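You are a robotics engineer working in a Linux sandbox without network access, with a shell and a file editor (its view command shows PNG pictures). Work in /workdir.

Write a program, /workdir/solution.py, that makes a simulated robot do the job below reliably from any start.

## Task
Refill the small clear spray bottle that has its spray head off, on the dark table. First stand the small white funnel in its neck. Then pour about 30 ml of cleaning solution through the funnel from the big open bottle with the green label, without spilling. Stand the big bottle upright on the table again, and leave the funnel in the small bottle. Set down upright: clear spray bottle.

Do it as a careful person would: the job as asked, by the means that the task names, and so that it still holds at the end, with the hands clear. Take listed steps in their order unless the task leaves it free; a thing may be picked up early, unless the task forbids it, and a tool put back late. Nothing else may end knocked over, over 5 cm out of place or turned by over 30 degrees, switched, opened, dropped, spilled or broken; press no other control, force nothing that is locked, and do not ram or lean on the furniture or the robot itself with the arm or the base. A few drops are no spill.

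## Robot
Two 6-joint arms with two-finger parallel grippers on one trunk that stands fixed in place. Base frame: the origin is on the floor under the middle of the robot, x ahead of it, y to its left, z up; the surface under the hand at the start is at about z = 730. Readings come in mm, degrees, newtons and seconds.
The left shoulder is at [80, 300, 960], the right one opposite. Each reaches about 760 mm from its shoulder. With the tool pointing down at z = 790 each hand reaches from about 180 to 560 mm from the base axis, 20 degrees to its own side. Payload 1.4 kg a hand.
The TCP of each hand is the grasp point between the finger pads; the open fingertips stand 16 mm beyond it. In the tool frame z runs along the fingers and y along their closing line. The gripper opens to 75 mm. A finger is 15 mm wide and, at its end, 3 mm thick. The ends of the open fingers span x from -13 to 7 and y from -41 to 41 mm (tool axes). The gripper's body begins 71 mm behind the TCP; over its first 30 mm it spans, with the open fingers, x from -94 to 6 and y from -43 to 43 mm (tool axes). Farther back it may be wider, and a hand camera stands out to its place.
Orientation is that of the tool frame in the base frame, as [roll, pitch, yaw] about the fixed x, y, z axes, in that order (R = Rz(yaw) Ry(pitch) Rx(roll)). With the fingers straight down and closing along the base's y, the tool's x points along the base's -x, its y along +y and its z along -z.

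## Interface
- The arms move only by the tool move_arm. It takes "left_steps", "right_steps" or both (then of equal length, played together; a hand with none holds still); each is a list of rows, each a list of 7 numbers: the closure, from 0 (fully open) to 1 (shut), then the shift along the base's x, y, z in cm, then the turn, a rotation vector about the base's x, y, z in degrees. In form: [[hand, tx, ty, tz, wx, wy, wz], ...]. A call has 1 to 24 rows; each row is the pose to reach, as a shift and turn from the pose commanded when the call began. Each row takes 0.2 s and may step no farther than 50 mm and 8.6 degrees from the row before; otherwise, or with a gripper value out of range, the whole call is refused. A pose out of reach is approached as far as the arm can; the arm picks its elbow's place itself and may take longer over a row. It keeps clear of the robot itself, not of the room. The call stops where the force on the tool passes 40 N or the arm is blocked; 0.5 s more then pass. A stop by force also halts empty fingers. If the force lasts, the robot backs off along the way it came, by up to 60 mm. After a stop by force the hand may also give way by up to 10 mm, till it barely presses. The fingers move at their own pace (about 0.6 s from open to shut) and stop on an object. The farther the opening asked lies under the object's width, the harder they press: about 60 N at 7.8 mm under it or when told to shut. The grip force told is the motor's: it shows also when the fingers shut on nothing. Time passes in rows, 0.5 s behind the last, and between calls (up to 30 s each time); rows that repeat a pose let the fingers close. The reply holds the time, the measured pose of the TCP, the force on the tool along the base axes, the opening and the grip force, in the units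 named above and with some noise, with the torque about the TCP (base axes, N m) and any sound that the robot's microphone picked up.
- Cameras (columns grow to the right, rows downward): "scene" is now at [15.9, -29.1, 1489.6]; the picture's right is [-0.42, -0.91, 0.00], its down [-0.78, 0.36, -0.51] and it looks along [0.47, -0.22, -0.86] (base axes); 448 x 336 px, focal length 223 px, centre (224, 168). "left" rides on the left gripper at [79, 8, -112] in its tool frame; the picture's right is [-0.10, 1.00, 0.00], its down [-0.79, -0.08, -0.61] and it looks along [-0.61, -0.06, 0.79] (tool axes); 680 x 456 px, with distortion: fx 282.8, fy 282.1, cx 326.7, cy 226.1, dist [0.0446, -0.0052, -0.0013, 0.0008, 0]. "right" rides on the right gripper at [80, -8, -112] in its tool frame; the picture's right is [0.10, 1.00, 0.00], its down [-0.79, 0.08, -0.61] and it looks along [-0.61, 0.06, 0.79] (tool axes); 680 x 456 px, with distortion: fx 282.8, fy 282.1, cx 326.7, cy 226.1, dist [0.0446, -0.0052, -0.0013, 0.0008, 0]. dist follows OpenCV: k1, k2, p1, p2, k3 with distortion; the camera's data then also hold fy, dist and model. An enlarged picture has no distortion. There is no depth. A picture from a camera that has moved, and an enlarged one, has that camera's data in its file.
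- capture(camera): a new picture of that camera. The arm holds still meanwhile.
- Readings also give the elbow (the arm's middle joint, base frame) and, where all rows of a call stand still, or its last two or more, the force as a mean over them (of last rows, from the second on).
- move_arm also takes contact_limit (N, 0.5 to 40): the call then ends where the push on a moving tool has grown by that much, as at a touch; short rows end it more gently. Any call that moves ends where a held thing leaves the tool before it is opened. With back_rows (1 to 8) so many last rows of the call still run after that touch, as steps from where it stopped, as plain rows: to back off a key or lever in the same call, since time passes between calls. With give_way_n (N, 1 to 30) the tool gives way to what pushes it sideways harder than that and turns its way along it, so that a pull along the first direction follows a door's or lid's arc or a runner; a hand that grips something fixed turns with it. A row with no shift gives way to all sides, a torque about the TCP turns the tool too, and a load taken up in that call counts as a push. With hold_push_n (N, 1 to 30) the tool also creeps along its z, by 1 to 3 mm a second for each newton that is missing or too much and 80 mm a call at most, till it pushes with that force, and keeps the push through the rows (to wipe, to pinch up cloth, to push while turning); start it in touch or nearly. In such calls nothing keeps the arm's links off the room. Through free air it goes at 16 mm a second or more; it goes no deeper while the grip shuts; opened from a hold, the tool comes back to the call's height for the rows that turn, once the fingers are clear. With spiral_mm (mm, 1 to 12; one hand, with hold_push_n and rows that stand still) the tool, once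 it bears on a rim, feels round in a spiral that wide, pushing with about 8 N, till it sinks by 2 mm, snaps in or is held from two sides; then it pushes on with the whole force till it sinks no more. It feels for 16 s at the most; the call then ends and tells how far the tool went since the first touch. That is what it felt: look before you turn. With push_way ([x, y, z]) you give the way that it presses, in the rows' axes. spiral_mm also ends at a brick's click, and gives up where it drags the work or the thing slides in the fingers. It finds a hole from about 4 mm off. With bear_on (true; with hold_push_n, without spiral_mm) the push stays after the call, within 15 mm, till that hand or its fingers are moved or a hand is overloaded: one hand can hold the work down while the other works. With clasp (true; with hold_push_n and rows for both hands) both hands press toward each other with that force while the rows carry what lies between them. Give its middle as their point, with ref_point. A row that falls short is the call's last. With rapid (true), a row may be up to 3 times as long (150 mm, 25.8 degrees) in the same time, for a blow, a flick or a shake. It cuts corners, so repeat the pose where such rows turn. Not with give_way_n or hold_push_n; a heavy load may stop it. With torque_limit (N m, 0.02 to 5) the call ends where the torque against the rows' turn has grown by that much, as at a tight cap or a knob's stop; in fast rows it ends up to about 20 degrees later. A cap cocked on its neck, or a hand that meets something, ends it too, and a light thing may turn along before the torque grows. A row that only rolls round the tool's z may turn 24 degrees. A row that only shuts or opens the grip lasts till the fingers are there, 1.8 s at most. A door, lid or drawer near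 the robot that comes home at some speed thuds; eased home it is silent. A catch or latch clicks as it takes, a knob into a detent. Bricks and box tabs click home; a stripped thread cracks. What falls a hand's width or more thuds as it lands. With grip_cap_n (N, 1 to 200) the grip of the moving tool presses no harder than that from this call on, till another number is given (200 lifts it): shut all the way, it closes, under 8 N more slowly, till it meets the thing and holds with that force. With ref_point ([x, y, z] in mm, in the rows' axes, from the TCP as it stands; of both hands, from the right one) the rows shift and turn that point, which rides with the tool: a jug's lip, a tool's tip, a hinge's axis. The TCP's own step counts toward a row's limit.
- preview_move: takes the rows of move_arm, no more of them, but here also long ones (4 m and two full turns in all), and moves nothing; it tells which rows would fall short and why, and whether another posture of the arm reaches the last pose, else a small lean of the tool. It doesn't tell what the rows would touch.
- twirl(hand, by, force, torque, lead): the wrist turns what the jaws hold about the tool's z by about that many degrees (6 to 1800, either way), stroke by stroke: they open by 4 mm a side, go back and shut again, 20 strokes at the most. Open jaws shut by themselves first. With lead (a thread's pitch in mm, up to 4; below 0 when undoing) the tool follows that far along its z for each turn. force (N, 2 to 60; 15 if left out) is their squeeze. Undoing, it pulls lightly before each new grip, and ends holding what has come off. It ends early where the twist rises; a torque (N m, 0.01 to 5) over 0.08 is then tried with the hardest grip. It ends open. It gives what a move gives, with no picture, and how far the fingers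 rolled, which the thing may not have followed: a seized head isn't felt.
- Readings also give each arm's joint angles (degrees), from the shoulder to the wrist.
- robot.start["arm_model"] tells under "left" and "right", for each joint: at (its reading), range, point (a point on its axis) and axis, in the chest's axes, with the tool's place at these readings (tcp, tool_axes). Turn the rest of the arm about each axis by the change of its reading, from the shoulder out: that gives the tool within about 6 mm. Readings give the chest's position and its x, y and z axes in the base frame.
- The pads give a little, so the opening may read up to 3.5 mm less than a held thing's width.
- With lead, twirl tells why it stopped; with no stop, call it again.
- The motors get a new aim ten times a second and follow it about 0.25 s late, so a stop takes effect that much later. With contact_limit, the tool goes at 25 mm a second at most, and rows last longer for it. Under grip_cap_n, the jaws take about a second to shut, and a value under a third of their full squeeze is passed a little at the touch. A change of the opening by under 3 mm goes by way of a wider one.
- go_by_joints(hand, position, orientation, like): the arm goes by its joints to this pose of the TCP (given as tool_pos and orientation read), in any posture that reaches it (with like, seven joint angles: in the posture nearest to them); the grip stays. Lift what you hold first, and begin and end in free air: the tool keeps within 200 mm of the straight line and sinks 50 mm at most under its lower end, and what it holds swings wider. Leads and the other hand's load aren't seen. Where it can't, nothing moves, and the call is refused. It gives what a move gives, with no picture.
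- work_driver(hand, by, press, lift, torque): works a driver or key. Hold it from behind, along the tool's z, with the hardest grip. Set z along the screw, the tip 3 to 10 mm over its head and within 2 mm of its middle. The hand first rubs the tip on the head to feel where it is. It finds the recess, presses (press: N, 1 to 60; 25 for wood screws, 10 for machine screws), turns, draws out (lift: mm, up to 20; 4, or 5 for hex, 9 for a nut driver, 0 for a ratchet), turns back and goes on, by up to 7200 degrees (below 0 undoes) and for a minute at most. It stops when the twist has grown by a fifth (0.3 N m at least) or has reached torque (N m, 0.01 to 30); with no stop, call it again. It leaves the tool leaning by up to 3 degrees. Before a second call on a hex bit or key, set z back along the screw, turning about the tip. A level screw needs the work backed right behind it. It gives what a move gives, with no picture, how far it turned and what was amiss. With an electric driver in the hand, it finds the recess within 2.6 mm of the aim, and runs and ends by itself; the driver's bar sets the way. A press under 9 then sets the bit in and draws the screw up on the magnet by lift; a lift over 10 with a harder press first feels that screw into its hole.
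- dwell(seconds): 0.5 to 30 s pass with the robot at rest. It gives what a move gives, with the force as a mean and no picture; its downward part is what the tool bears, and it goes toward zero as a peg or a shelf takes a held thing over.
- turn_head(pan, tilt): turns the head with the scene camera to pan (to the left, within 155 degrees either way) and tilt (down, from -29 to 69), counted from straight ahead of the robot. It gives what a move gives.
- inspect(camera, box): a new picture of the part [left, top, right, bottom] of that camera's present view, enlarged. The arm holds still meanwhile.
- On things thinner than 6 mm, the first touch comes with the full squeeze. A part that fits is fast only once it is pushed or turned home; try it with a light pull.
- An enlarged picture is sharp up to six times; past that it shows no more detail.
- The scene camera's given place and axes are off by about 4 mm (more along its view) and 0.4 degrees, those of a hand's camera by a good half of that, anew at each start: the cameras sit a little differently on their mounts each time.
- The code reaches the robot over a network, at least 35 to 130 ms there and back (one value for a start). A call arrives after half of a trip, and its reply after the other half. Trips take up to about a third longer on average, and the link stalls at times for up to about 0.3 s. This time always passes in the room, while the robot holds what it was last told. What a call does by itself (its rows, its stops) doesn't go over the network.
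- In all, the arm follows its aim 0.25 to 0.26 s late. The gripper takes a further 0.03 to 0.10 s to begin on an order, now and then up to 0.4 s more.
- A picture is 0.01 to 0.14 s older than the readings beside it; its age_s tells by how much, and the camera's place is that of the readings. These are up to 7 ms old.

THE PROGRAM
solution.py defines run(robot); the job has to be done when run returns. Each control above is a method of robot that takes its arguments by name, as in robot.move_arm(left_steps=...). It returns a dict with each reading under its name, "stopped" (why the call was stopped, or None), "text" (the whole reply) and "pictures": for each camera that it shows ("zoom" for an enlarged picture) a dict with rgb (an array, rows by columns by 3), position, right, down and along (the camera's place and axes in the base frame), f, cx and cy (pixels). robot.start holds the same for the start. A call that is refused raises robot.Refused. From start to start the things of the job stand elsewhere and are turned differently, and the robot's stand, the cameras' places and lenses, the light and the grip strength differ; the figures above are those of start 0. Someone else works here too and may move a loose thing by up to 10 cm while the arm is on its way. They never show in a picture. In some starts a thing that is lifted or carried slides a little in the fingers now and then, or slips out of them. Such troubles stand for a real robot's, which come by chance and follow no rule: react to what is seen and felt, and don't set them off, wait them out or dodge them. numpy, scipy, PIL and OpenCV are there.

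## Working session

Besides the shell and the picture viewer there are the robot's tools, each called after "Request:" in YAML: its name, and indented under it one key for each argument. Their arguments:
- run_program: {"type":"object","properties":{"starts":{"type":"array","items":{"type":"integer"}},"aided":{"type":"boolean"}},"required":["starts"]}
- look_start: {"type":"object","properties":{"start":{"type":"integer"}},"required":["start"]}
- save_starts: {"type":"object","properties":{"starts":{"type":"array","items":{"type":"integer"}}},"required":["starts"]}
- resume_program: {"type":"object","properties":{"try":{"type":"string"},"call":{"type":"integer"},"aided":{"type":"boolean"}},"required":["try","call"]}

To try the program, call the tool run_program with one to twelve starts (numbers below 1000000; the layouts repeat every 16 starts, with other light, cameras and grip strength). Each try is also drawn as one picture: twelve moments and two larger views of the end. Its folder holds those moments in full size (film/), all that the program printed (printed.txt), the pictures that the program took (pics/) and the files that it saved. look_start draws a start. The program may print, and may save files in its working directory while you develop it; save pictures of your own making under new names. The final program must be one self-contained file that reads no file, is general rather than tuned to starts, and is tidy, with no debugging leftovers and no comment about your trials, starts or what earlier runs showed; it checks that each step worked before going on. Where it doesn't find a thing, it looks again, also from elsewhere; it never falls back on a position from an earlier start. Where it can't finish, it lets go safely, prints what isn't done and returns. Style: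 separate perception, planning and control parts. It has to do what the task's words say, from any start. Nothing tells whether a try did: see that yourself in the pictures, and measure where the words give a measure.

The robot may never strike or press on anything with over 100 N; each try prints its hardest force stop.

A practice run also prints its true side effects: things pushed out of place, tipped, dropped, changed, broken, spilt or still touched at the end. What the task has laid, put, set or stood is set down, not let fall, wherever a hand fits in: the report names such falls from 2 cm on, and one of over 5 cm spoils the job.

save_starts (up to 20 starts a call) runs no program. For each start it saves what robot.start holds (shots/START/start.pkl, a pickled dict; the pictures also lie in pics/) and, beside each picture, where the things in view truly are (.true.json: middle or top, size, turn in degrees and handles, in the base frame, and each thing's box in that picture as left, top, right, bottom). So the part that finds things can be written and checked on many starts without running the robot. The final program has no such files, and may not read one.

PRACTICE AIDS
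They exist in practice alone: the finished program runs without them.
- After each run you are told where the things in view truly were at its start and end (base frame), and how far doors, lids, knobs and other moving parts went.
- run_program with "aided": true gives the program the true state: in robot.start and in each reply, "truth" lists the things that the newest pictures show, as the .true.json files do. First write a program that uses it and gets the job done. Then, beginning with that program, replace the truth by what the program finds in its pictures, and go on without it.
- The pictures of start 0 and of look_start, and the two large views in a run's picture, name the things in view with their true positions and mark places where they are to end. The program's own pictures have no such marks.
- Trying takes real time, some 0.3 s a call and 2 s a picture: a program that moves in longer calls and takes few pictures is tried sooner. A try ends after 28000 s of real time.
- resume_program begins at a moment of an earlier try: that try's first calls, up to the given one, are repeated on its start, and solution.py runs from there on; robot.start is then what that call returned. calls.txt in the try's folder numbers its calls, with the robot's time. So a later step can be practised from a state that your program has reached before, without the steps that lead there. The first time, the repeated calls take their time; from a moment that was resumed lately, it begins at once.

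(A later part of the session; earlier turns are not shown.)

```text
truly, at the start (base frame, mm): small white funnel middle [358.0, 188.0, 760.0], turned 158.0 degrees; white-topped spray bottle middle [483.0, 66.0, 777.0], turned -79.0 degrees; solution bottle middle [528.0, 299.0, 808.0], turned -23.0 degrees; dark table top [253.0, 595.0, 730.0], turned -135.0 degrees; pink spray button middle [473.0, 146.0, 837.0], slid to -0.0 (shut 0.0, open 5.0); purple spray button middle [508.0, 192.0, 837.0], slid to -0.0 (shut 0.0, open 5.0); pink spray head middle [473.0, 146.0, 805.0], turned -95.0 degrees; purple spray head middle [508.0, 192.0, 805.0], turned 15.0 degrees; white spray button middle [383.0, 48.0, 740.0], slid to -0.0 (shut 0.0, open 5.0); pink-topped spray bottle middle [473.0, 146.0, 776.0], turned -95.0 degrees; dip tube of the white head middle [410.0, 126.0, 736.0], turned to 0.1 degrees (shut -32.0, open 32.0); purple-topped spray bottle middle [508.0, 192.0, 776.0], turned 15.0 degrees; dip tube of the pink head middle [474.0, 150.0, 756.0], turned to -0.1 degrees (shut -32.0, open 32.0); white spray head middle [393.0, 78.0, 740.0], turned 161.0 degrees; dip tube of the purple head middle [506.0, 189.0, 756.0], turned to -0.1 degrees (shut -32.0, open 32.0)
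truly, at the end (base frame, mm): small white funnel middle [483.0, 66.0, 828.0], turned -62.0 degrees; white-topped spray bottle middle [483.0, 66.0, 777.0], turned -79.0 degrees; solution bottle middle [528.0, 299.0, 808.0], turned -23.0 degrees; dark table top [253.0, 595.0, 730.0], turned -135.0 degrees; pink spray button middle [473.0, 146.0, 837.0], slid to -0.0 (shut 0.0, open 5.0); purple spray button middle [508.0, 192.0, 837.0], slid to -0.0 (shut 0.0, open 5.0); pink spray head middle [473.0, 146.0, 805.0], turned -95.0 degrees; purple spray head middle [508.0, 192.0, 805.0], turned 15.0 degrees; pink-topped spray bottle middle [473.0, 146.0, 776.0], turned -95.0 degrees; dip tube of the white head middle [410.0, 126.0, 736.0], turned to 0.1 degrees (shut -32.0, open 32.0); purple-topped spray bottle middle [508.0, 192.0, 776.0], turned 15.0 degrees; dip tube of the pink head middle [474.0, 150.0, 756.0], turned to -0.1 degrees (shut -32.0, open 32.0)
truly, parts that move: pink spray button slides from 0 (shut) to 5 (open) mm: -0 at the start, -0 to -0 on the way, -0 at the end; purple spray button slides from 0 (shut) to 5 (open) mm: -0 at the start, -0 to -0 on the way, -0 at the end; white spray button slides from 0 (shut) to 5 (open) mm: -0 at the start, -0 to -0 on the way, -0 at the end; dip tube of the white head turns from -32 (shut) to 32 (open) degrees: 0.1 at the start, 0.1 to 0.1 on the way, 0.1 at the end; dip tube of the pink head turns from -32 (shut) to 32 (open) degrees: -0.1 at the start, -0.1 to -0.1 on the way, -0.1 at the end; dip tube of the purple head turns from -32 (shut) to 32 (open) degrees: -0.1 at the start, -0.1 to -0.1 on the way, -0.1 at the end
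Trouble: the funnel isn't where it was.
Done: the funnel stands in the spray bottle, which holds about 30 ml.
real 210 cpu 26

start 129: the program ran to its end; ended at 89 s after 97 calls; force stops 0; side effects: none; picture: runs/050_start129/film.png
truly, at the start (base frame, mm): small white funnel middle [311.0, -199.0, 760.0], turned 94.0 degrees; white-topped spray bottle middle [403.0, -244.0, 777.0], turned -152.0 degrees; solution bottle middle [678.0, -285.0, 808.0], turned -49.0 degrees; dark table top [600.0, 192.0, 730.0], turned -180.0 degrees; pink spray button middle [497.0, -281.0, 837.0], slid to -0.0 (shut 0.0, open 5.0); pink spray head middle [497.0, -281.0, 805.0], turned -140.0 degrees; white spray head middle [415.0, -320.0, 740.0], turned -71.0 degrees; white spray button middle [385.0, -331.0, 741.0], slid to -0.0 (shut 0.0, open 5.0); pink-topped spray bottle middle [497.0, -281.0, 776.0], turned -140.0 degrees; dip tube of the white head middle [464.0, -306.0, 737.0], turned to 0.0 degrees (shut -32.0, open 32.0); purple spray button middle [554.0, -273.0, 837.0], slid to -0.0 (shut 0.0, open 5.0); dip tube of the pink head middle [500.0, -279.0, 756.0], turned to -0.1 degrees (shut -32.0, open 32.0); purple spray head middle [554.0, -273.0, 805.0], turned -30.0 degrees; purple-topped spray bottle middle [554.0, -273.0, 776.0], turned -30.0 degrees; blue spray head middle [470.0, 550.0, 805.0], turned 0.0 degrees; blue-topped spray bottle middle [470.0, 550.0, 776.0], turned 0.0 degrees
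truly, at the end (base frame, mm): small white funnel middle [403.0, -244.0, 828.0], turned 61.0 degrees; white-topped spray bottle middle [403.0, -244.0, 777.0], turned -152.0 degrees; solution bottle middle [678.0, -285.0, 808.0], turned -49.0 degrees; dark table top [600.0, 192.0, 730.0], turned -180.0 degrees; pink spray button middle [497.0, -281.0, 837.0], slid to -0.0 (shut 0.0, open 5.0); pink spray head middle [497.0, -281.0, 805.0], turned -140.0 degrees; white spray button middle [385.0, -331.0, 741.0], slid to -0.0 (shut 0.0, open 5.0); white spray head middle [415.0, -320.0, 740.0], turned -71.0 degrees; purple spray button middle [554.0, -273.0, 837.0], slid to -0.0 (shut 0.0, open 5.0); pink-topped spray bottle middle [497.0, -281.0, 776.0], turned -140.0 degrees; dip tube of the white head middle [464.0, -306.0, 737.0], turned to 0.0 degrees (shut -32.0, open 32.0); purple spray head middle [554.0, -273.0, 805.0], turned -30.0 degrees; dip tube of the pink head middle [500.0, -279.0, 756.0], turned to -0.1 degrees (shut -32.0, open 32.0); blue spray head middle [470.0, 550.0, 805.0], turned 0.0 degrees
truly, parts that move: pink spray button slides from 0 (shut) to 5 (open) mm: -0 at the start, -0 to -0 on the way, -0 at the end; white spray button slides from 0 (shut) to 5 (open) mm: -0 at the start, -0 to -0 on the way, -0 at the end; dip tube of the white head turns from -32 (shut) to 32 (open) degrees: 0 at the start, 0 to 0 on the way, 0 at the end; purple spray button slides from 0 (shut) to 5 (open) mm: -0 at the start, -0 to -0 on the way, -0 at the end; dip tube of the pink head turns from -32 (shut) to 32 (open) degrees: -0.1 at the start, -0.1 to -0.1 on the way, -0.1 at the end; flip lid of the solution bottle turns from 0 (shut) to 150 (open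) degrees: -0 at the start, -0 to -0 on the way, -0 at the end; dip tube of the purple head turns from -32 (shut) to 32 (open) degrees: -0.1 at the start, -0.1 to -0.1 on the way, -0.1 at the end
Done: the funnel stands in the spray bottle, which holds about 30 ml.
real 226 cpu 32

start 132: the program ran to its end; ended at 85 s after 72 calls; force stops 0; side effects: none; picture: runs/050_start132/film.png
truly, at the start (base frame, mm): small white funnel middle [348.0, -4.0, 760.0], turned 159.0 degrees; white-topped spray bottle middle [494.0, -319.0, 777.0], turned -149.0 degrees; solution bottle middle [787.0, -275.0, 808.0], turned -52.0 degrees; dark table top [600.0, 192.0, 730.0], turned 180.0 degrees; white spray button middle [420.0, -278.0, 740.0], slid to -0.0 (shut 0.0, open 5.0); pink spray button middle [533.0, -227.0, 837.0], slid to -0.0 (shut 0.0, open 5.0); white spray head middle [449.0, -268.0, 740.0], turned -70.0 degrees; pink spray head middle [533.0, -227.0, 805.0], turned -140.0 degrees; blue spray button middle [470.0, 550.0, 837.0], slid to -0.0 (shut 0.0, open 5.0); blue spray head middle [470.0, 550.0, 805.0], turned 0.0 degrees; dip tube of the white head middle [499.0, -254.0, 739.0], turned to 0.1 degrees (shut -32.0, open 32.0); pink-topped spray bottle middle [533.0, -227.0, 776.0], turned -140.0 degrees; purple spray button middle [589.0, -218.0, 837.0], slid to -0.0 (shut 0.0, open 5.0); purple spray head middle [589.0, -218.0, 805.0], turned -30.0 degrees; dip tube of the pink head middle [536.0, -225.0, 756.0], turned to -0.1 degrees (shut -32.0, open 32.0); blue-topped spray bottle middle [470.0, 550.0, 776.0], turned 0.0 degrees
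truly, at the end (base frame, mm): small white funnel middle [494.0, -319.0, 828.0], turned 115.0 degrees; white-topped spray bottle middle [494.0, -319.0, 777.0], turned -149.0 degrees; solution bottle middle [787.0, -275.0, 808.0], turned -52.0 degrees; dark table top [600.0, 192.0, 730.0], turned 180.0 degrees; white spray button middle [420.0, -278.0, 740.0], slid to -0.0 (shut 0.0, open 5.0); pink spray button middle [533.0, -227.0, 837.0], slid to -0.0 (shut 0.0, open 5.0); white spray head middle [449.0, -268.0, 740.0], turned -70.0 degrees; pink spray head middle [533.0, -227.0, 805.0], turned -140.0 degrees; blue spray button middle [470.0, 550.0, 837.0], slid to -0.0 (shut 0.0, open 5.0); blue spray head middle [470.0, 550.0, 805.0], turned 0.0 degrees; dip tube of the white head middle [499.0, -254.0, 739.0], turned to 0.1 degrees (shut -32.0, open 32.0)
truly, parts that move: white spray button slides from 0 (shut) to 5 (open) mm: -0 at the start, -0 to -0 on the way, -0 at the end; pink spray button slides from 0 (shut) to 5 (open) mm: -0 at the start, -0 to -0 on the way, -0 at the end; blue spray button slides from 0 (shut) to 5 (open) mm: -0 at the start, -0 to -0 on the way, -0 at the end; dip tube of the white head turns from -32 (shut) to 32 (open) degrees: 0.1 at the start, 0.1 to 0.1 on the way, 0.1 at the end; purple spray button slides from 0 (shut) to 5 (open) mm: -0 at the start, -0 to -0 on the way, -0 at the end; dip tube of the pink head turns from -32 (shut) to 32 (open) degrees: -0.1 at the start, -0.1 to -0.1 on the way, -0.1 at the end; dip tube of the purple head turns from -32 (shut) to 32 (open) degrees: -0.1 at the start, -0.1 to -0.1 on the way, -0.1 at the end; flip lid of the solution bottle turns from 0 (shut) to 150 (open) degrees: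 -0 at the start, -0 to -0 on the way, -0 at the end
Done: the funnel stands in the spray bottle, which holds about 30 ml.
real 203 cpu 32

start 143: the program ran to its end; ended at 74 s after 74 calls; force stops 0; side effects: none; picture: runs/050_start143/film.png
truly, at the start (base frame, mm): small white funnel middle [373.0, -209.0, 760.0], turned 146.0 degrees; white-topped spray bottle middle [409.0, -364.0, 777.0], turned 30.0 degrees; solution bottle middle [740.0, -258.0, 808.0], turned 37.0 degrees; dark table top [650.0, 192.0, 730.0], turned -180.0 degrees; white spray button middle [375.0, -341.0, 740.0], slid to -0.0 (shut 0.0, open 5.0); white spray head middle [352.0, -362.0, 740.0], turned 132.0 degrees; dip tube of the white head middle [313.0, -395.0, 737.0], turned to 0.3 degrees (shut -32.0, open 32.0); pink spray head middle [583.0, -333.0, 805.0], turned -140.0 degrees; pink-topped spray bottle middle [583.0, -333.0, 776.0], turned -140.0 degrees; dip tube of the pink head middle [586.0, -331.0, 756.0], turned to -0.1 degrees (shut -32.0, open 32.0); purple-topped spray bottle middle [639.0, -324.0, 776.0], turned -30.0 degrees; dip tube of the purple head middle [635.0, -325.0, 756.0], turned to -0.1 degrees (shut -32.0, open 32.0); blue spray button middle [520.0, 550.0, 837.0], slid to -0.0 (shut 0.0, open 5.0); blue spray head middle [520.0, 550.0, 805.0], turned 0.0 degrees; blue-topped spray bottle middle [520.0, 550.0, 776.0], turned 0.0 degrees; green spray button middle [630.0, 570.0, 839.0], slid to -0.0 (shut 0.0, open 5.0)
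truly, at the end (base frame, mm): small white funnel middle [409.0, -364.0, 828.0], turned 120.0 degrees; white-topped spray bottle middle [409.0, -364.0, 777.0], turned 30.0 degrees; solution bottle middle [740.0, -258.0, 808.0], turned 37.0 degrees; dark table top [650.0, 192.0, 730.0], turned -180.0 degrees; dip tube of the white head middle [313.0, -395.0, 737.0], turned to 0.3 degrees (shut -32.0, open 32.0); white spray head middle [352.0, -362.0, 740.0], turned 132.0 degrees; white spray button middle [375.0, -341.0, 740.0], slid to -0.0 (shut 0.0, open 5.0); pink spray button middle [583.0, -333.0, 837.0], slid to -0.0 (shut 0.0, open 5.0); pink spray head middle [583.0, -333.0, 805.0], turned -140.0 degrees
truly, parts that move: white spray button slides from 0 (shut) to 5 (open) mm: -0 at the start, -0 to -0 on the way, -0 at the end; dip tube of the white head turns from -32 (shut) to 32 (open) degrees: 0.3 at the start, 0.3 to 0.3 on the way, 0.3 at the end; dip tube of the pink head turns from -32 (shut) to 32 (open) degrees: -0.1 at the start, -0.1 to -0.1 on the way, -0.1 at the end; dip tube of the purple head turns from -32 (shut) to 32 (open) degrees: -0.1 at the start, -0.1 to -0.1 on the way, -0.1 at the end; blue spray button slides from 0 (shut) to 5 (open) mm: -0 at the start, -0 to -0 on the way, -0 at the end; green spray button slides from 0 (shut) to 5 (open) mm: -0 at the start, -0 to -0 on the way, -0 at the end; pink spray button slides from 0 (shut) to 5 (open) mm: -0 at the start, -0 to -0 on the way, -0 at the end; flip lid of the solution bottle turns from 0 (shut) to 150 (open) degrees: -0 at the start, -0 to -0 on the way, -0 at the end
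Done: the funnel stands in the spray bottle, which holds about 30 ml.
real 158 cpu 24

start 144: the program ran to its end; ended at 76 s after 72 calls; force stops 0; side effects: none; picture: runs/050_start144/film.png
truly, at the start (base frame, mm): small white funnel middle [412.0, -72.0, 760.0], turned 173.0 degrees; white-topped spray bottle middle [318.0, -72.0, 777.0], turned -176.0 degrees; solution bottle middle [583.0, -88.0, 808.0], turned 130.0 degrees; dark table top [600.0, 292.0, 730.0], turned 180.0 degrees; pink spray button middle [419.0, -181.0, 837.0], slid to -0.0 (shut 0.0, open 5.0); pink spray head middle [419.0, -181.0, 805.0], turned -140.0 degrees; purple spray button middle [476.0, -173.0, 837.0], slid to -0.0 (shut 0.0, open 5.0); white spray button middle [280.0, -197.0, 740.0], slid to -0.0 (shut 0.0, open 5.0); white spray head middle [309.0, -184.0, 740.0], turned 115.0 degrees; purple spray head middle [476.0, -173.0, 805.0], turned -30.0 degrees; pink-topped spray bottle middle [419.0, -181.0, 776.0], turned -140.0 degrees; dip tube of the white head middle [356.0, -164.0, 736.0], turned to 0.1 degrees (shut -32.0, open 32.0); dip tube of the pink head middle [422.0, -179.0, 756.0], turned to -0.1 degrees (shut -32.0, open 32.0); purple-topped spray bottle middle [476.0, -173.0, 776.0], turned -30.0 degrees; dip tube of the purple head middle [472.0, -175.0, 756.0], turned to -0.1 degrees (shut -32.0, open 32.0); blue spray button middle [470.0, 650.0, 837.0], slid to -0.0 (shut 0.0, open 5.0)
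truly, at the end (base frame, mm): small white funnel middle [318.0, -72.0, 828.0], turned 143.0 degrees; white-topped spray bottle middle [318.0, -72.0, 777.0], turned -176.0 degrees; solution bottle middle [583.0, -88.0, 808.0], turned 130.0 degrees; dark table top [600.0, 292.0, 730.0], turned 180.0 degrees; pink spray button middle [419.0, -181.0, 837.0], slid to -0.0 (shut 0.0, open 5.0); pink spray head middle [419.0, -181.0, 805.0], turned -140.0 degrees; white spray head middle [309.0, -184.0, 740.0], turned 115.0 degrees; purple spray button middle [476.0, -173.0, 837.0], slid to -0.0 (shut 0.0, open 5.0); purple spray head middle [476.0, -173.0, 805.0], turned -30.0 degrees; pink-topped spray bottle middle [419.0, -181.0, 776.0], turned -140.0 degrees; dip tube of the white head middle [356.0, -164.0, 736.0], turned to 0.1 degrees (shut -32.0, open 32.0); dip tube of the pink head middle [422.0, -179.0, 756.0], turned to -0.1 degrees (shut -32.0, open 32.0); purple-topped spray bottle middle [476.0, -173.0, 776.0], turned -30.0 degrees; dip tube of the purple head middle [472.0, -175.0, 756.0], turned to -0.1 degrees (shut -32.0, open 32.0)
truly, parts that move: pink spray button slides from 0 (shut) to 5 (open) mm: -0 at the start, -0 to -0 on the way, -0 at the end; purple spray button slides from 0 (shut) to 5 (open) mm: -0 at the start, -0 to -0 on the way, -0 at the end; white spray button slides from 0 (shut) to 5 (open) mm: -0 at the start, -0 to -0 on the way, -0 at the end; dip tube of the white head turns from -32 (shut) to 32 (open) degrees: 0.1 at the start, 0.1 to 0.1 on the way, 0.1 at the end; dip tube of the pink head turns from -32 (shut) to 32 (open) degrees: -0.1 at the start, -0.1 to -0.1 on the way, -0.1 at the end; dip tube of the purple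 head turns from -32 (shut) to 32 (open) degrees: -0.1 at the start, -0.1 to -0.1 on the way, -0.1 at the end; blue spray button slides from 0 (shut) to 5 (open) mm: -0 at the start, -0 to -0 on the way, -0 at the end; flip lid of the solution bottle turns from 0 (shut) to 150 (open) degrees: -0 at the start, -0 to -0 on the way, -0 at the end
Done: the funnel stands in the spray bottle, which holds about 30 ml.
real 172 cpu 24

start 146: the program ran to its end; ended at 112 s after 100 calls; force stops 0; side effects: none; picture: runs/050_start146/film.png
truly, at the start (base frame, mm): small white funnel middle [274.0, 26.0, 760.0], turned -159.0 degrees; white-topped spray bottle middle [422.0, -76.0, 777.0], turned -60.0 degrees; solution bottle middle [780.0, -278.0, 808.0], turned -113.0 degrees; dark table top [600.0, 242.0, 730.0], turned 180.0 degrees; white spray button middle [427.0, -219.0, 740.0], slid to -0.0 (shut 0.0, open 5.0); pink spray button middle [533.0, -151.0, 837.0], slid to -0.0 (shut 0.0, open 5.0); white spray head middle [457.0, -208.0, 740.0], turned 111.0 degrees; pink spray head middle [533.0, -151.0, 805.0], turned -140.0 degrees; pink-topped spray bottle middle [533.0, -151.0, 776.0], turned -140.0 degrees; dip tube of the white head middle [504.0, -188.0, 736.0], turned to 0.4 degrees (shut -32.0, open 32.0); purple spray button middle [589.0, -142.0, 837.0], slid to -0.0 (shut 0.0, open 5.0); dip tube of the pink head middle [536.0, -149.0, 756.0], turned to -0.1 degrees (shut -32.0, open 32.0); blue spray button middle [470.0, 600.0, 837.0], slid to -0.0 (shut 0.0, open 5.0); purple spray head middle [589.0, -142.0, 805.0], turned -30.0 degrees; blue spray head middle [470.0, 600.0, 805.0], turned 0.0 degrees; purple-topped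 spray bottle middle [589.0, -142.0, 776.0], turned -30.0 degrees
truly, at the end (base frame, mm): small white funnel middle [422.0, -76.0, 828.0], turned 136.0 degrees; white-topped spray bottle middle [422.0, -76.0, 777.0], turned -60.0 degrees; solution bottle middle [780.0, -278.0, 808.0], turned -113.0 degrees; dark table top [600.0, 242.0, 730.0], turned 180.0 degrees; white spray button middle [427.0, -219.0, 740.0], slid to -0.0 (shut 0.0, open 5.0); white spray head middle [457.0, -208.0, 740.0], turned 111.0 degrees; pink spray button middle [533.0, -151.0, 837.0], slid to -0.0 (shut 0.0, open 5.0); pink spray head middle [533.0, -151.0, 805.0], turned -140.0 degrees
truly, parts that move: white spray button slides from 0 (shut) to 5 (open) mm: -0 at the start, -0 to -0 on the way, -0 at the end; pink spray button slides from 0 (shut) to 5 (open) mm: -0 at the start, -0 to -0 on the way, -0 at the end; dip tube of the white head turns from -32 (shut) to 32 (open) degrees: 0.4 at the start, 0.4 to 0.4 on the way, 0.4 at the end; purple spray button slides from 0 (shut) to 5 (open) mm: -0 at the start, -0 to -0 on the way, -0 at the end; dip tube of the pink head turns from -32 (shut) to 32 (open) degrees: -0.1 at the start, -0.1 to -0.1 on the way, -0.1 at the end; blue spray button slides from 0 (shut) to 5 (open) mm: -0 at the start, -0 to -0 on the way, -0 at the end; dip tube of the purple head turns from -32 (shut) to 32 (open) degrees: -0.1 at the start, -0.1 to -0.1 on the way, -0.1 at the end; flip lid of the solution bottle turns from 0 (shut) to 150 (open) degrees: -0 at the start, -0 to -0 on the way, -0 at the end
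Trouble: the funnel isn't where it was.
Done: the funnel stands in the spray bottle, which holds about 30 ml.
real 246 cpu 37

start 173: the program ran to its end; ended at 107 s after 90 calls; force stops 0; side effects: none; picture: runs/050_start173/film.png
truly, at the start (base frame, mm): small white funnel middle [364.0, -25.0, 760.0], turned 17.0 degrees; white-topped spray bottle middle [496.0, -96.0, 777.0], turned -83.0 degrees; solution bottle middle [704.0, -269.0, 808.0], turned 170.0 degrees; dark table top [650.0, 292.0, 730.0], turned 180.0 degrees; pink spray button middle [462.0, -181.0, 837.0], slid to -0.0 (shut 0.0, open 5.0); pink spray head middle [462.0, -181.0, 805.0], turned -140.0 degrees; white spray button middle [360.0, -258.0, 740.0], slid to -0.0 (shut 0.0, open 5.0); purple spray button middle [519.0, -173.0, 837.0], slid to -0.0 (shut 0.0, open 5.0); white spray head middle [391.0, -250.0, 740.0], turned 104.0 degrees; purple spray head middle [519.0, -173.0, 805.0], turned -30.0 degrees; pink-topped spray bottle middle [462.0, -181.0, 776.0], turned -140.0 degrees; dip tube of the pink head middle [465.0, -179.0, 756.0], turned to -0.1 degrees (shut -32.0, open 32.0); dip tube of the white head middle [440.0, -234.0, 741.0], turned to -0.1 degrees (shut -32.0, open 32.0); purple-topped spray bottle middle [519.0, -173.0, 776.0], turned -30.0 degrees; dip tube of the purple head middle [515.0, -175.0, 756.0], turned to -0.1 degrees (shut -32.0, open 32.0)
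truly, at the end (base frame, mm): small white funnel middle [496.0, -96.0, 828.0], turned -63.0 degrees; white-topped spray bottle middle [496.0, -96.0, 777.0], turned -83.0 degrees; solution bottle middle [704.0, -269.0, 808.0], turned 170.0 degrees; dark table top [650.0, 292.0, 730.0], turned 180.0 degrees; pink spray button middle [462.0, -181.0, 837.0], slid to -0.0 (shut 0.0, open 5.0); white spray button middle [360.0, -258.0, 740.0], slid to -0.0 (shut 0.0, open 5.0); pink spray head middle [462.0, -181.0, 805.0], turned -140.0 degrees; white spray head middle [391.0, -250.0, 740.0], turned 104.0 degrees; purple spray button middle [519.0, -173.0, 837.0], slid to -0.0 (shut 0.0, open 5.0); dip tube of the white head middle [440.0, -234.0, 741.0], turned to -0.1 degrees (shut -32.0, open 32.0); pink-topped spray bottle middle [462.0, -181.0, 776.0], turned -140.0 degrees; purple spray head middle [519.0, -173.0, 805.0], turned -30.0 degrees; dip tube of the pink head middle [465.0, -179.0, 756.0], turned to -0.1 degrees (shut -32.0, open 32.0)
truly, parts that move: pink spray button slides from 0 (shut) to 5 (open) mm: -0 at the start, -0 to -0 on the way, -0 at the end; white spray button slides from 0 (shut) to 5 (open) mm: -0 at the start, -0 to -0 on the way, -0 at the end; purple spray button slides from 0 (shut) to 5 (open) mm: -0 at the start, -0 to -0 on the way, -0 at the end; dip tube of the pink head turns from -32 (shut) to 32 (open) degrees: -0.1 at the start, -0.1 to -0.1 on the way, -0.1 at the end; dip tube of the white head turns from -32 (shut) to 32 (open) degrees: -0.1 at the start, -0.1 to -0.1 on the way, -0.1 at the end; dip tube of the purple head turns from -32 (shut) to 32 (open) degrees: -0.1 at the start, -0.1 to -0.1 on the way, -0.1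 at the end; flip lid of the solution bottle turns from 0 (shut) to 150 (open) degrees: -0 at the start, -0 to -0 on the way, -0 at the end
Trouble: the funnel isn't where it was.
Done: the funnel stands in the spray bottle, which holds about 30 ml.
real 201 cpu 33

start 183: the program ran to its end; ended at 81 s after 88 calls; force stops 0; side effects: none; picture: runs/050_start183/film.png
truly, at the start (base frame, mm): small white funnel middle [263.0, 68.0, 760.0], turned 57.0 degrees; white-topped spray bottle middle [399.0, -62.0, 777.0], turned 127.0 degrees; solution bottle middle [675.0, -236.0, 808.0], turned -28.0 degrees; dark table top [650.0, 242.0, 730.0], turned 180.0 degrees; pink spray button middle [464.0, -231.0, 837.0], slid to -0.0 (shut 0.0, open 5.0); pink spray head middle [464.0, -231.0, 805.0], turned -140.0 degrees; purple spray button middle [521.0, -223.0, 837.0], slid to -0.0 (shut 0.0, open 5.0); purple spray head middle [521.0, -223.0, 805.0], turned -30.0 degrees; pink-topped spray bottle middle [464.0, -231.0, 776.0], turned -140.0 degrees; white spray button middle [365.0, -319.0, 740.0], slid to -0.0 (shut 0.0, open 5.0); white spray head middle [396.0, -312.0, 740.0], turned -77.0 degrees; dip tube of the pink head middle [467.0, -229.0, 756.0], turned to -0.1 degrees (shut -32.0, open 32.0); purple-topped spray bottle middle [521.0, -223.0, 776.0], turned -30.0 degrees; dip tube of the purple head middle [517.0, -225.0, 756.0], turned to -0.1 degrees (shut -32.0, open 32.0); blue spray button middle [520.0, 600.0, 837.0], slid to -0.0 (shut 0.0, open 5.0); blue spray head middle [520.0, 600.0, 805.0], turned 0.0 degrees
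truly, at the end (base frame, mm): small white funnel middle [399.0, -62.0, 828.0], turned 11.0 degrees; white-topped spray bottle middle [399.0, -62.0, 777.0], turned 127.0 degrees; solution bottle middle [675.0, -236.0, 808.0], turned -28.0 degrees; dark table top [650.0, 242.0, 730.0], turned 180.0 degrees; pink spray button middle [464.0, -231.0, 837.0], slid to -0.0 (shut 0.0, open 5.0); pink spray head middle [464.0, -231.0, 805.0], turned -140.0 degrees; white spray button middle [365.0, -319.0, 740.0], slid to -0.0 (shut 0.0, open 5.0); white spray head middle [396.0, -312.0, 740.0], turned -77.0 degrees; purple spray button middle [521.0, -223.0, 837.0], slid to -0.0 (shut 0.0, open 5.0); pink-topped spray bottle middle [464.0, -231.0, 776.0], turned -140.0 degrees; purple spray head middle [521.0, -223.0, 805.0], turned -30.0 degrees; dip tube of the white head middle [445.0, -300.0, 744.0], turned to -0.3 degrees (shut -32.0, open 32.0); dip tube of the pink head middle [467.0, -229.0, 756.0], turned to -0.1 degrees (shut -32.0, open 32.0); purple-topped spray bottle middle [521.0, -223.0, 776.0], turned -30.0 degrees; dip tube of the purple head middle [517.0, -225.0, 756.0], turned to -0.1 degrees (shut -32.0, open 32.0)
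truly, parts that move: pink spray button slides from 0 (shut) to 5 (open) mm: -0 at the start, -0 to -0 on the way, -0 at the end; purple spray button slides from 0 (shut) to 5 (open) mm: -0 at the start, -0 to -0 on the way, -0 at the end; white spray button slides from 0 (shut) to 5 (open) mm: -0 at the start, -0 to -0 on the way, -0 at the end; dip tube of the pink head turns from -32 (shut) to 32 (open) degrees: -0.1 at the start, -0.1 to -0.1 on the way, -0.1 at the end; dip tube of the purple head turns from -32 (shut) to 32 (open) degrees: -0.1 at the start, -0.1 to -0.1 on the way, -0.1 at the end; blue spray button slides from 0 (shut) to 5 (open) mm: -0 at the start, -0 to -0 on the way, -0 at the end; dip tube of the white head turns from -32 (shut) to 32 (open) degrees: -0.3 at the start, -0.3 to -0.3 on the way, -0.3 at the end; flip lid of the solution bottle turns from 0 (shut) to 150 (open) degrees: -0 at the start, -0 to -0 on the way, -0 at the end
Done: the funnel stands in the spray bottle, which holds about 30 ml.
real 207 cpu 34

start 190: the program ran to its end; ended at 80 s after 72 calls; force stops 0; side effects: none; picture: runs/050_start190/film.png
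truly, at the start (base frame, mm): small white funnel middle [480.0, -115.0, 760.0], turned 177.0 degrees; white-topped spray bottle middle [515.0, -209.0, 777.0], turned -49.0 degrees; solution bottle middle [737.0, -209.0, 808.0], turned -90.0 degrees; dark table top [600.0, 242.0, 730.0], turned 180.0 degrees; pink spray button middle [534.0, -318.0, 837.0], slid to -0.0 (shut 0.0, open 5.0); white spray button middle [421.0, -333.0, 741.0], slid to -0.0 (shut 0.0, open 5.0); pink spray head middle [534.0, -318.0, 805.0], turned -140.0 degrees; white spray head middle [453.0, -327.0, 740.0], turned 99.0 degrees; purple spray button middle [589.0, -309.0, 837.0], slid to -0.0 (shut 0.0, open 5.0); pink-topped spray bottle middle [534.0, -318.0, 776.0], turned -140.0 degrees; dip tube of the white head middle [502.0, -314.0, 738.0], turned to -0.0 degrees (shut -32.0, open 32.0); purple spray head middle [589.0, -309.0, 805.0], turned -30.0 degrees; dip tube of the pink head middle [537.0, -316.0, 756.0], turned to -0.0 degrees (shut -32.0, open 32.0); blue spray button middle [470.0, 600.0, 837.0], slid to -0.0 (shut 0.0, open 5.0); purple-topped spray bottle middle [589.0, -309.0, 776.0], turned -30.0 degrees; blue spray head middle [470.0, 600.0, 805.0], turned 0.0 degrees
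truly, at the end (base frame, mm): small white funnel middle [515.0, -209.0, 828.0], turned 177.0 degrees; white-topped spray bottle middle [515.0, -209.0, 777.0], turned -49.0 degrees; solution bottle middle [737.0, -209.0, 808.0], turned -90.0 degrees; dark table top [600.0, 242.0, 730.0], turned 180.0 degrees; pink spray button middle [534.0, -318.0, 837.0], slid to -0.0 (shut 0.0, open 5.0); white spray button middle [421.0, -333.0, 741.0], slid to -0.0 (shut 0.0, open 5.0); pink spray head middle [534.0, -318.0, 805.0], turned -140.0 degrees; white spray head middle [453.0, -327.0, 740.0], turned 99.0 degrees; purple spray button middle [589.0, -309.0, 837.0], slid to -0.0 (shut 0.0, open 5.0); pink-topped spray bottle middle [534.0, -318.0, 776.0], turned -140.0 degrees
truly, parts that move: pink spray button slides from 0 (shut) to 5 (open) mm: -0 at the start, -0 to -0 on the way, -0 at the end; white spray button slides from 0 (shut) to 5 (open) mm: -0 at the start, -0 to -0 on the way, -0 at the end; purple spray button slides from 0 (shut) to 5 (open) mm: -0 at the start, -0 to -0 on the way, -0 at the end; dip tube of the white head turns from -32 (shut) to 32 (open) degrees: -0 at the start, -0 to -0 on the way, -0 at the end; dip tube of the pink head turns from -32 (shut) to 32 (open) degrees: -0 at the start, -0 to -0 on the way, -0 at the end; blue spray button slides from 0 (shut) to 5 (open) mm: -0 at the start, -0 to -0 on the way, -0 at the end; dip tube of the purple head turns from -32 (shut) to 32 (open) degrees: -0.1 at the start, -0.1 to -0.1 on the way, -0.1 at the end; flip lid of the solution bottle turns from 0 (shut) to 150 (open) degrees: -0 at the start, -0 to -0 on the way, -0 at the end
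Done: the funnel stands in the spray bottle, which holds about 30 ml.
real 185 cpu 28
```

```bash
cd /workdir; cat src/c_survey.py | sed -n 1,140p; sed -n '/^class Space/,$p' src/d_kin.py
```

```text
PLACE_SD = np.array([5.0, 5.0, 2.0])  # how far a thing may seem off its spot for each degree of doubt


def closed_hull(points):
    hull = cv2.approxPolyDP(cv2.convexHull(np.asarray(points, np.float32)), 6.0, True)
    hull = cv2.convexHull(hull)[:, 0].astype(float)
    return np.vstack([hull, hull[:1]])


def table_outline(overview):
    """The closed border (x, y) of the dark table top as far as it shows."""
    bright = overview.tones(1.0)[..., 0]
    free = overview.hidden == 0
    dark_level, light_level = np.percentile(bright[free], [12, 92])
    dark = ndimage.binary_opening((bright < 0.62 * dark_level + 0.38 * light_level) & free, iterations=3)
    labels, _ = ndimage.label(dark)
    rows, columns = np.nonzero(labels == 1 + np.argmax(np.bincount(labels[dark], minlength=2)[1:]))
    return closed_hull(overview.on_level(np.c_[columns, rows], TABLE_Z)[:, :2])


def scan_table(view, maps, shape, places, count):
    """The best few places for a thing within 20 mm of some places on the table."""
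    steps = np.arange(-20, 20, 2.5)
    shifts = np.stack(np.meshgrid(steps, steps, [0.0]), -1).reshape(-1, 3)
    found = []
    for place in places:
        points, normals = shape.outline(view, place, 80)
        pixels = np.round(view.project(points + shifts[:, None])).astype(int)
        u, v = np.clip(pixels, 0, np.array(view.size) - 1).transpose(2, 0, 1)
        ways = np.argmax(normals @ EDGE_WAYS.T, 1)
        crosswise = sum(maps[(ways + aside) % len(EDGE_WAYS), v, u] for aside in (-5, 5))  # high in any busy pattern
        scores = np.mean(maps[ways, v, u] - 0.25 * crosswise, 1)
        found.append((scores.max(), Place(place.foot + shifts[np.argmax(scores)], place.axis)))
    best = []
    for _, place in sorted(found, key=lambda pair: -pair[0]):
        rivals = [other for other in best if np.linalg.norm(place.at(shape.height / 2) - other.at(shape.height / 2)) < 45]
        if len(rivals) < 2 and all(np.linalg.norm(place.foot - other.foot) > 15 for other in rivals):
            best.append(place)
        if len(best) == count:
            break
    return best


def spots_near(view, marked, spots, height, reach, least):
    """Those of some spots near which, at a height over the table, more than a few marked pixels lie."""
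    rows, columns = np.nonzero((marked & (view.hidden == 0))[::4, ::4])
    points = view.on_level(4 * np.c_[columns, rows], TABLE_Z + height)[:, :2]
    return [spot for spot in spots if np.sum(np.linalg.norm(points - spot, axis=1) < reach) > least]


def lying(xy, yaw):
    """The place of a funnel that lies on its side, its middle over xy and its mouth toward yaw."""
    axis = turn([0, 0, yaw]) @ turn([0, 69.5, 0]) @ UP
    return Place(np.array([xy[0], xy[1], TABLE_Z + 15.5]) - 30 * axis, axis)


def on_its_mouth(xy):
    return Place(np.array([xy[0], xy[1], TABLE_Z + FUNNEL.height]), -UP)


def at_rest(place):
    """The nearest place in which a thing can rest on the table."""
    if place.upturned:
        return on_its_mouth(place.at(FUNNEL.height))
    return standing(place.foot) if place.upright else lying(place.at(30), yaw_of(place.axis))


def fallen_funnel(view, maps, spots, doubt):
    """The best sighting of a funnel on its side or on its mouth near some spots.

    The two may show the same outline, the first with the rim's ring in it, so the second has to fit clearly better.
    """
    bright = view.tones(1.5)[..., 0]
    spots = spots_near(view, bright > np.percentile(bright[view.hidden == 0], 15) + 0.7, spots, 20, 50, 8)
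    places = scan_table(view, maps, FUNNEL, [lying(spot, yaw) for spot in spots for yaw in range(0, 360, 20)], 30)
    places += scan_table(view, maps, FUNNEL, map(on_its_mouth, spots), 4)
    return max((fit(view, FUNNEL, place, place, doubt * PLACE_SD, 8, 3.0) for place in places),
               key=lambda sighting: sighting.weight - 0.13 * sighting.place.upturned, default=None)


def with_one_funnel(view, trials):
    """Drops the trials that go against the better guess: the funnel stands in the spray bottle, or it doesn't."""
    cones = [fit_apart(view, sighting.place)[1] for shape, sighting in trials if shape is READY and sighting.match > 0.45]
    on_table = max((sighting.match for shape, sighting in trials if shape is FUNNEL), default=0)
    seated = any(cone.good and cone.match > max(on_table, 0.6) for cone in cones)
    return [trial for trial in trials if trial[0] not in ((FUNNEL, SMALL) if seated else (READY,))]


def things_on_table(view, spots, shapes, doubt):
    """(shape, place) of what is near some spots. The best matches are taken first and hide what is behind them."""
    maps = edge_maps(view, 1.0, 3)
    spots = spots_near(view, maps.max(0) > 0.75, spots, 40, 55, 3)
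    trials = with_one_funnel(view, [
        (shape, fit(view, shape, place, place, doubt * PLACE_SD, doubt, 2.0)) for shape in shapes
        for place in scan_table(view, maps, shape, map(standing, spots), 6 if shape is CAPPED else 3)])
    if max((sighting.match for shape, sighting in trials if shape is FUNNEL), default=1) < 0.8:
        fallen = fallen_funnel(view, maps, spots, doubt)
        trials += [(FUNNEL, fallen)] if fallen else []
    things, robot_hides = [], view.hidden
    for shape, first in sorted(trials, key=lambda trial: -trial[1].weight):
        foot, view.hidden = first.place.foot, robot_hides.copy()
        taken = any(np.linalg.norm(place.foot - foot) < 22 or other is shape is not CAPPED for other, place in things)
        if taken or first.match < 0.45:
            continue
        hide_nearer(view, things, first.place)
        sighting = judged(view, shape, fit(view, shape, first.place, first.place, doubt * PLACE_SD, doubt, 1.0))
        if sighting.seen > 0.3 and sighting.match > max(0.6, 1.1 - sighting.seen):
            things.append((shape, sighting.place))
    for shape, place in things:
        shape.hide(view, place, 2.0)
    return [(shape, at_rest(place)) for shape, place in things]


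def litter(view, table):
    """Spots (x, y) where something light or coloured lies on the table."""
    tones = view.tones(1.5)[::3, ::3]
    plain = ndimage.median_filter(tones[::4, ::4], (13, 13, 1))
    odd = tones - cv2.resize(plain, tones.shape[1::-1])
    rows, columns = np.nonzero(((odd[..., 0] > 0.7) | (np.abs(odd[..., 1]) > 0.3)) & (view.hidden[::3, ::3] == 0))
    spots = view.on_level(3 * np.c_[columns, rows], TABLE_Z + 12)[:, :2]
    cells, counts = np.unique(np.round(spots[depth_inside(table, spots) > 12] / 14), axis=0, return_counts=True)
    return 14 * cells[counts > 3]


@dataclass
class Scene:
    """The table's border, what is on it as (shape, place), and spots of low litter."""
    table: np.ndarray
    things: list
    litter: np.ndarray

    def place_of(self, shape):
        return next((place for other, place in self.things if other is shape), None)

    def without(self, *shapes):
        return Scene(self.table, [thing for thing in self.things if thing[0] not in shapes], self.litter)

    def including(self, shape, place):
class Space:
    """One arm, the balls that ride on its tool, and all that it has to keep clear of.

    The held thing may meet the table and the thing named as target, and the fingertips may graze the table.
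    Shunned poses are those in which something has gone wrong; courses with less than the least gap don't count.
    """
    arm: Arm
    scene: Scene
    room: np.ndarray
    other_arm: np.ndarray
    hand: np.ndarray
    held: np.ndarray = None
    target: Shape = None
    shunned: tuple = ()
    least_gap: float = 6.0

    def gap_to_surroundings(self, scene, points):
        gap = np.linalg.norm(np.maximum(np.maximum(BEAM[0] - points, points - BEAM[1]), 0), axis=-1)
        gap = np.minimum(gap, np.minimum(depth_inside(self.room, points[..., :2]), gap_to_things(scene.things, points)))
        gap = np.minimum(gap, gap_to_balls(np.vstack([MAST, self.other_arm + [0, 0, 0, 16]]), points))
        low = points[..., 2] < TABLE_Z + 110
        if low.any() and len(scene.litter):
            side = cKDTree(scene.litter).query(points[low][:, :2])[0] - 8
            gap[low] = np.minimum(gap[low], gap_to_cylinder(side, points[low][:, 2] - TABLE_Z - LITTER_HEIGHT))
        return gap

    def gap(self, joints):
        """The least clearance in each posture."""
        held = np.zeros((0, 4)) if self.held is None else self.held
        centres, radii = self.arm.balls(joints, np.vstack([held, self.hand]))
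        load, links = centres[:, :len(held)], centres[:, len(held):]
        over_table = links[..., 2] - TABLE_Z
        over_table = np.where((radii[len(held):] < 6) & (over_table > 2.5), over_table + 22, over_table)
        gaps = np.c_[self.gap_to_surroundings(self.scene.without(self.target), load),
                     np.minimum(self.gap_to_surroundings(self.scene, links), over_table)]
        riders = len(held) + len(self.hand)
        gaps[:, :riders] = np.minimum(gaps[:, :riders], self.arm.gap_to_upper_arm(joints, centres[:, :riders]))
        return (gaps - radii).min(1)

    def rate(self, courses):
        """For each course of poses its least clearance, or less where a joint is near its end; and the postures."""
        if not courses:
            return [], []
        joints, reached = self.arm.solve([pose for course in courses for pose in course])
        room = np.where(reached, self.arm.leeway(joints), 0).reshape(len(courses), -1).min(1)
        room, joints = np.where(room > 0, room, -np.inf), joints.reshape(len(courses), -1, 6)
        for index in np.flatnonzero(room > 0):
            room[index] = min(room[index], self.gap(joints[index]).min())
        return room, joints

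    def failures(self, course):
        """How often something has gone wrong near a course."""
        return sum(any(pose.near(other, 60, 20) for pose in course) for other in self.shunned)


def straight(arm, poses, seed=None, step=15.0):
    """Joint angles along straight lines through poses, or None where the arm can't follow them."""
    dense = [poses[0]]
    for first, second in zip(poses, poses[1:]):
        length = max(np.linalg.norm(second.p - first.p), 3 * np.linalg.norm(turn_vector(second.R @ first.R.T)))
        dense += [first.toward(second, part) for part in np.linspace(0, 1, int(length / step) + 2)[1:]]
    joints, reached = arm.solve(dense, seed)
    return joints if reached.all() and np.abs(np.diff(joints, axis=0)).max() < 25 else None


def joint_line(first, second):
    return np.linspace(first, second, int(np.abs(second - first).max() / 2.5) + 2)
```

```bash
cd /workdir; ls; ls dev src; diff -r src dev/src_ctx14a && echo same
```

```text
__pycache__
dev
pics
runs
shots
solution.py
src
start0
dev:
a1.py
all_left.png
all_right.png
all_scene.png
build.sh
cal.py
cov0.txt
dec.pkl
ds.py
e1.py
e10.py
e11.py
e12.py
e13.py
e14.py
e15.py
e16.py
e17.py
e2.py
e3.py
e4.py
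e5.py
e6.py
e7.py
e8.py
e9.py
ed.py
final_ctx11.py
gd.py
jr.py
kin.py
lg.sh
lib0.py
lips.pkl
loc.pkl
m.png
m1.png
m2.png
mont.py
o_0.txt
o_12.txt
o_4.txt
o_8.txt
o_a.txt
o_b.txt
rect.py
refit.py
rows.py
scenes.pkl
scenes_old.pkl
sf.py
src_ctx10
src_ctx11
src_ctx13a
src_ctx14a
src_ctx7
src_ctx8
src_ctx9
src_v1
summ.py
t1.py
t10.py
t11.py
t12.py
t13.py
t14.py
t15.py
t16.py
t17.py
t18.py
t19.py
t2.py
t20.py
t21.py
t22.py
t23.py
t24.py
t25.py
t26.py
t27.py
t3.py
t30.py
t31.py
t32.py
t33.py
t34.py
t35.py
t4.py
t40.py
t41.py
t42.py
t43.py
t44.py
t45.py
t46.py
t47.py
t48.py
t49.py
t5.py
t50.py
t51.py
t52.py
t53.py
t54.py
t55.py
t56.py
t57.py
t6.py
t60.py
t61.py
t62.py
t63.py
t64.py
t7.py
t70.py
t71.py
t72.py
t73.py
t74.py
t75.py
t76.py
t77.py
t78.py
t79.py
t8.py
t9.py
tail.py
tr.py
vis.py
x0.py
x47.py
x48.py
x49.py
x60.py
x61.py
x70.py
x71.py

src:
a_head.py
b_fit.py
c_survey.py
d_kin.py
e_plan.py
f_ctl.py
g_job.py
same
```

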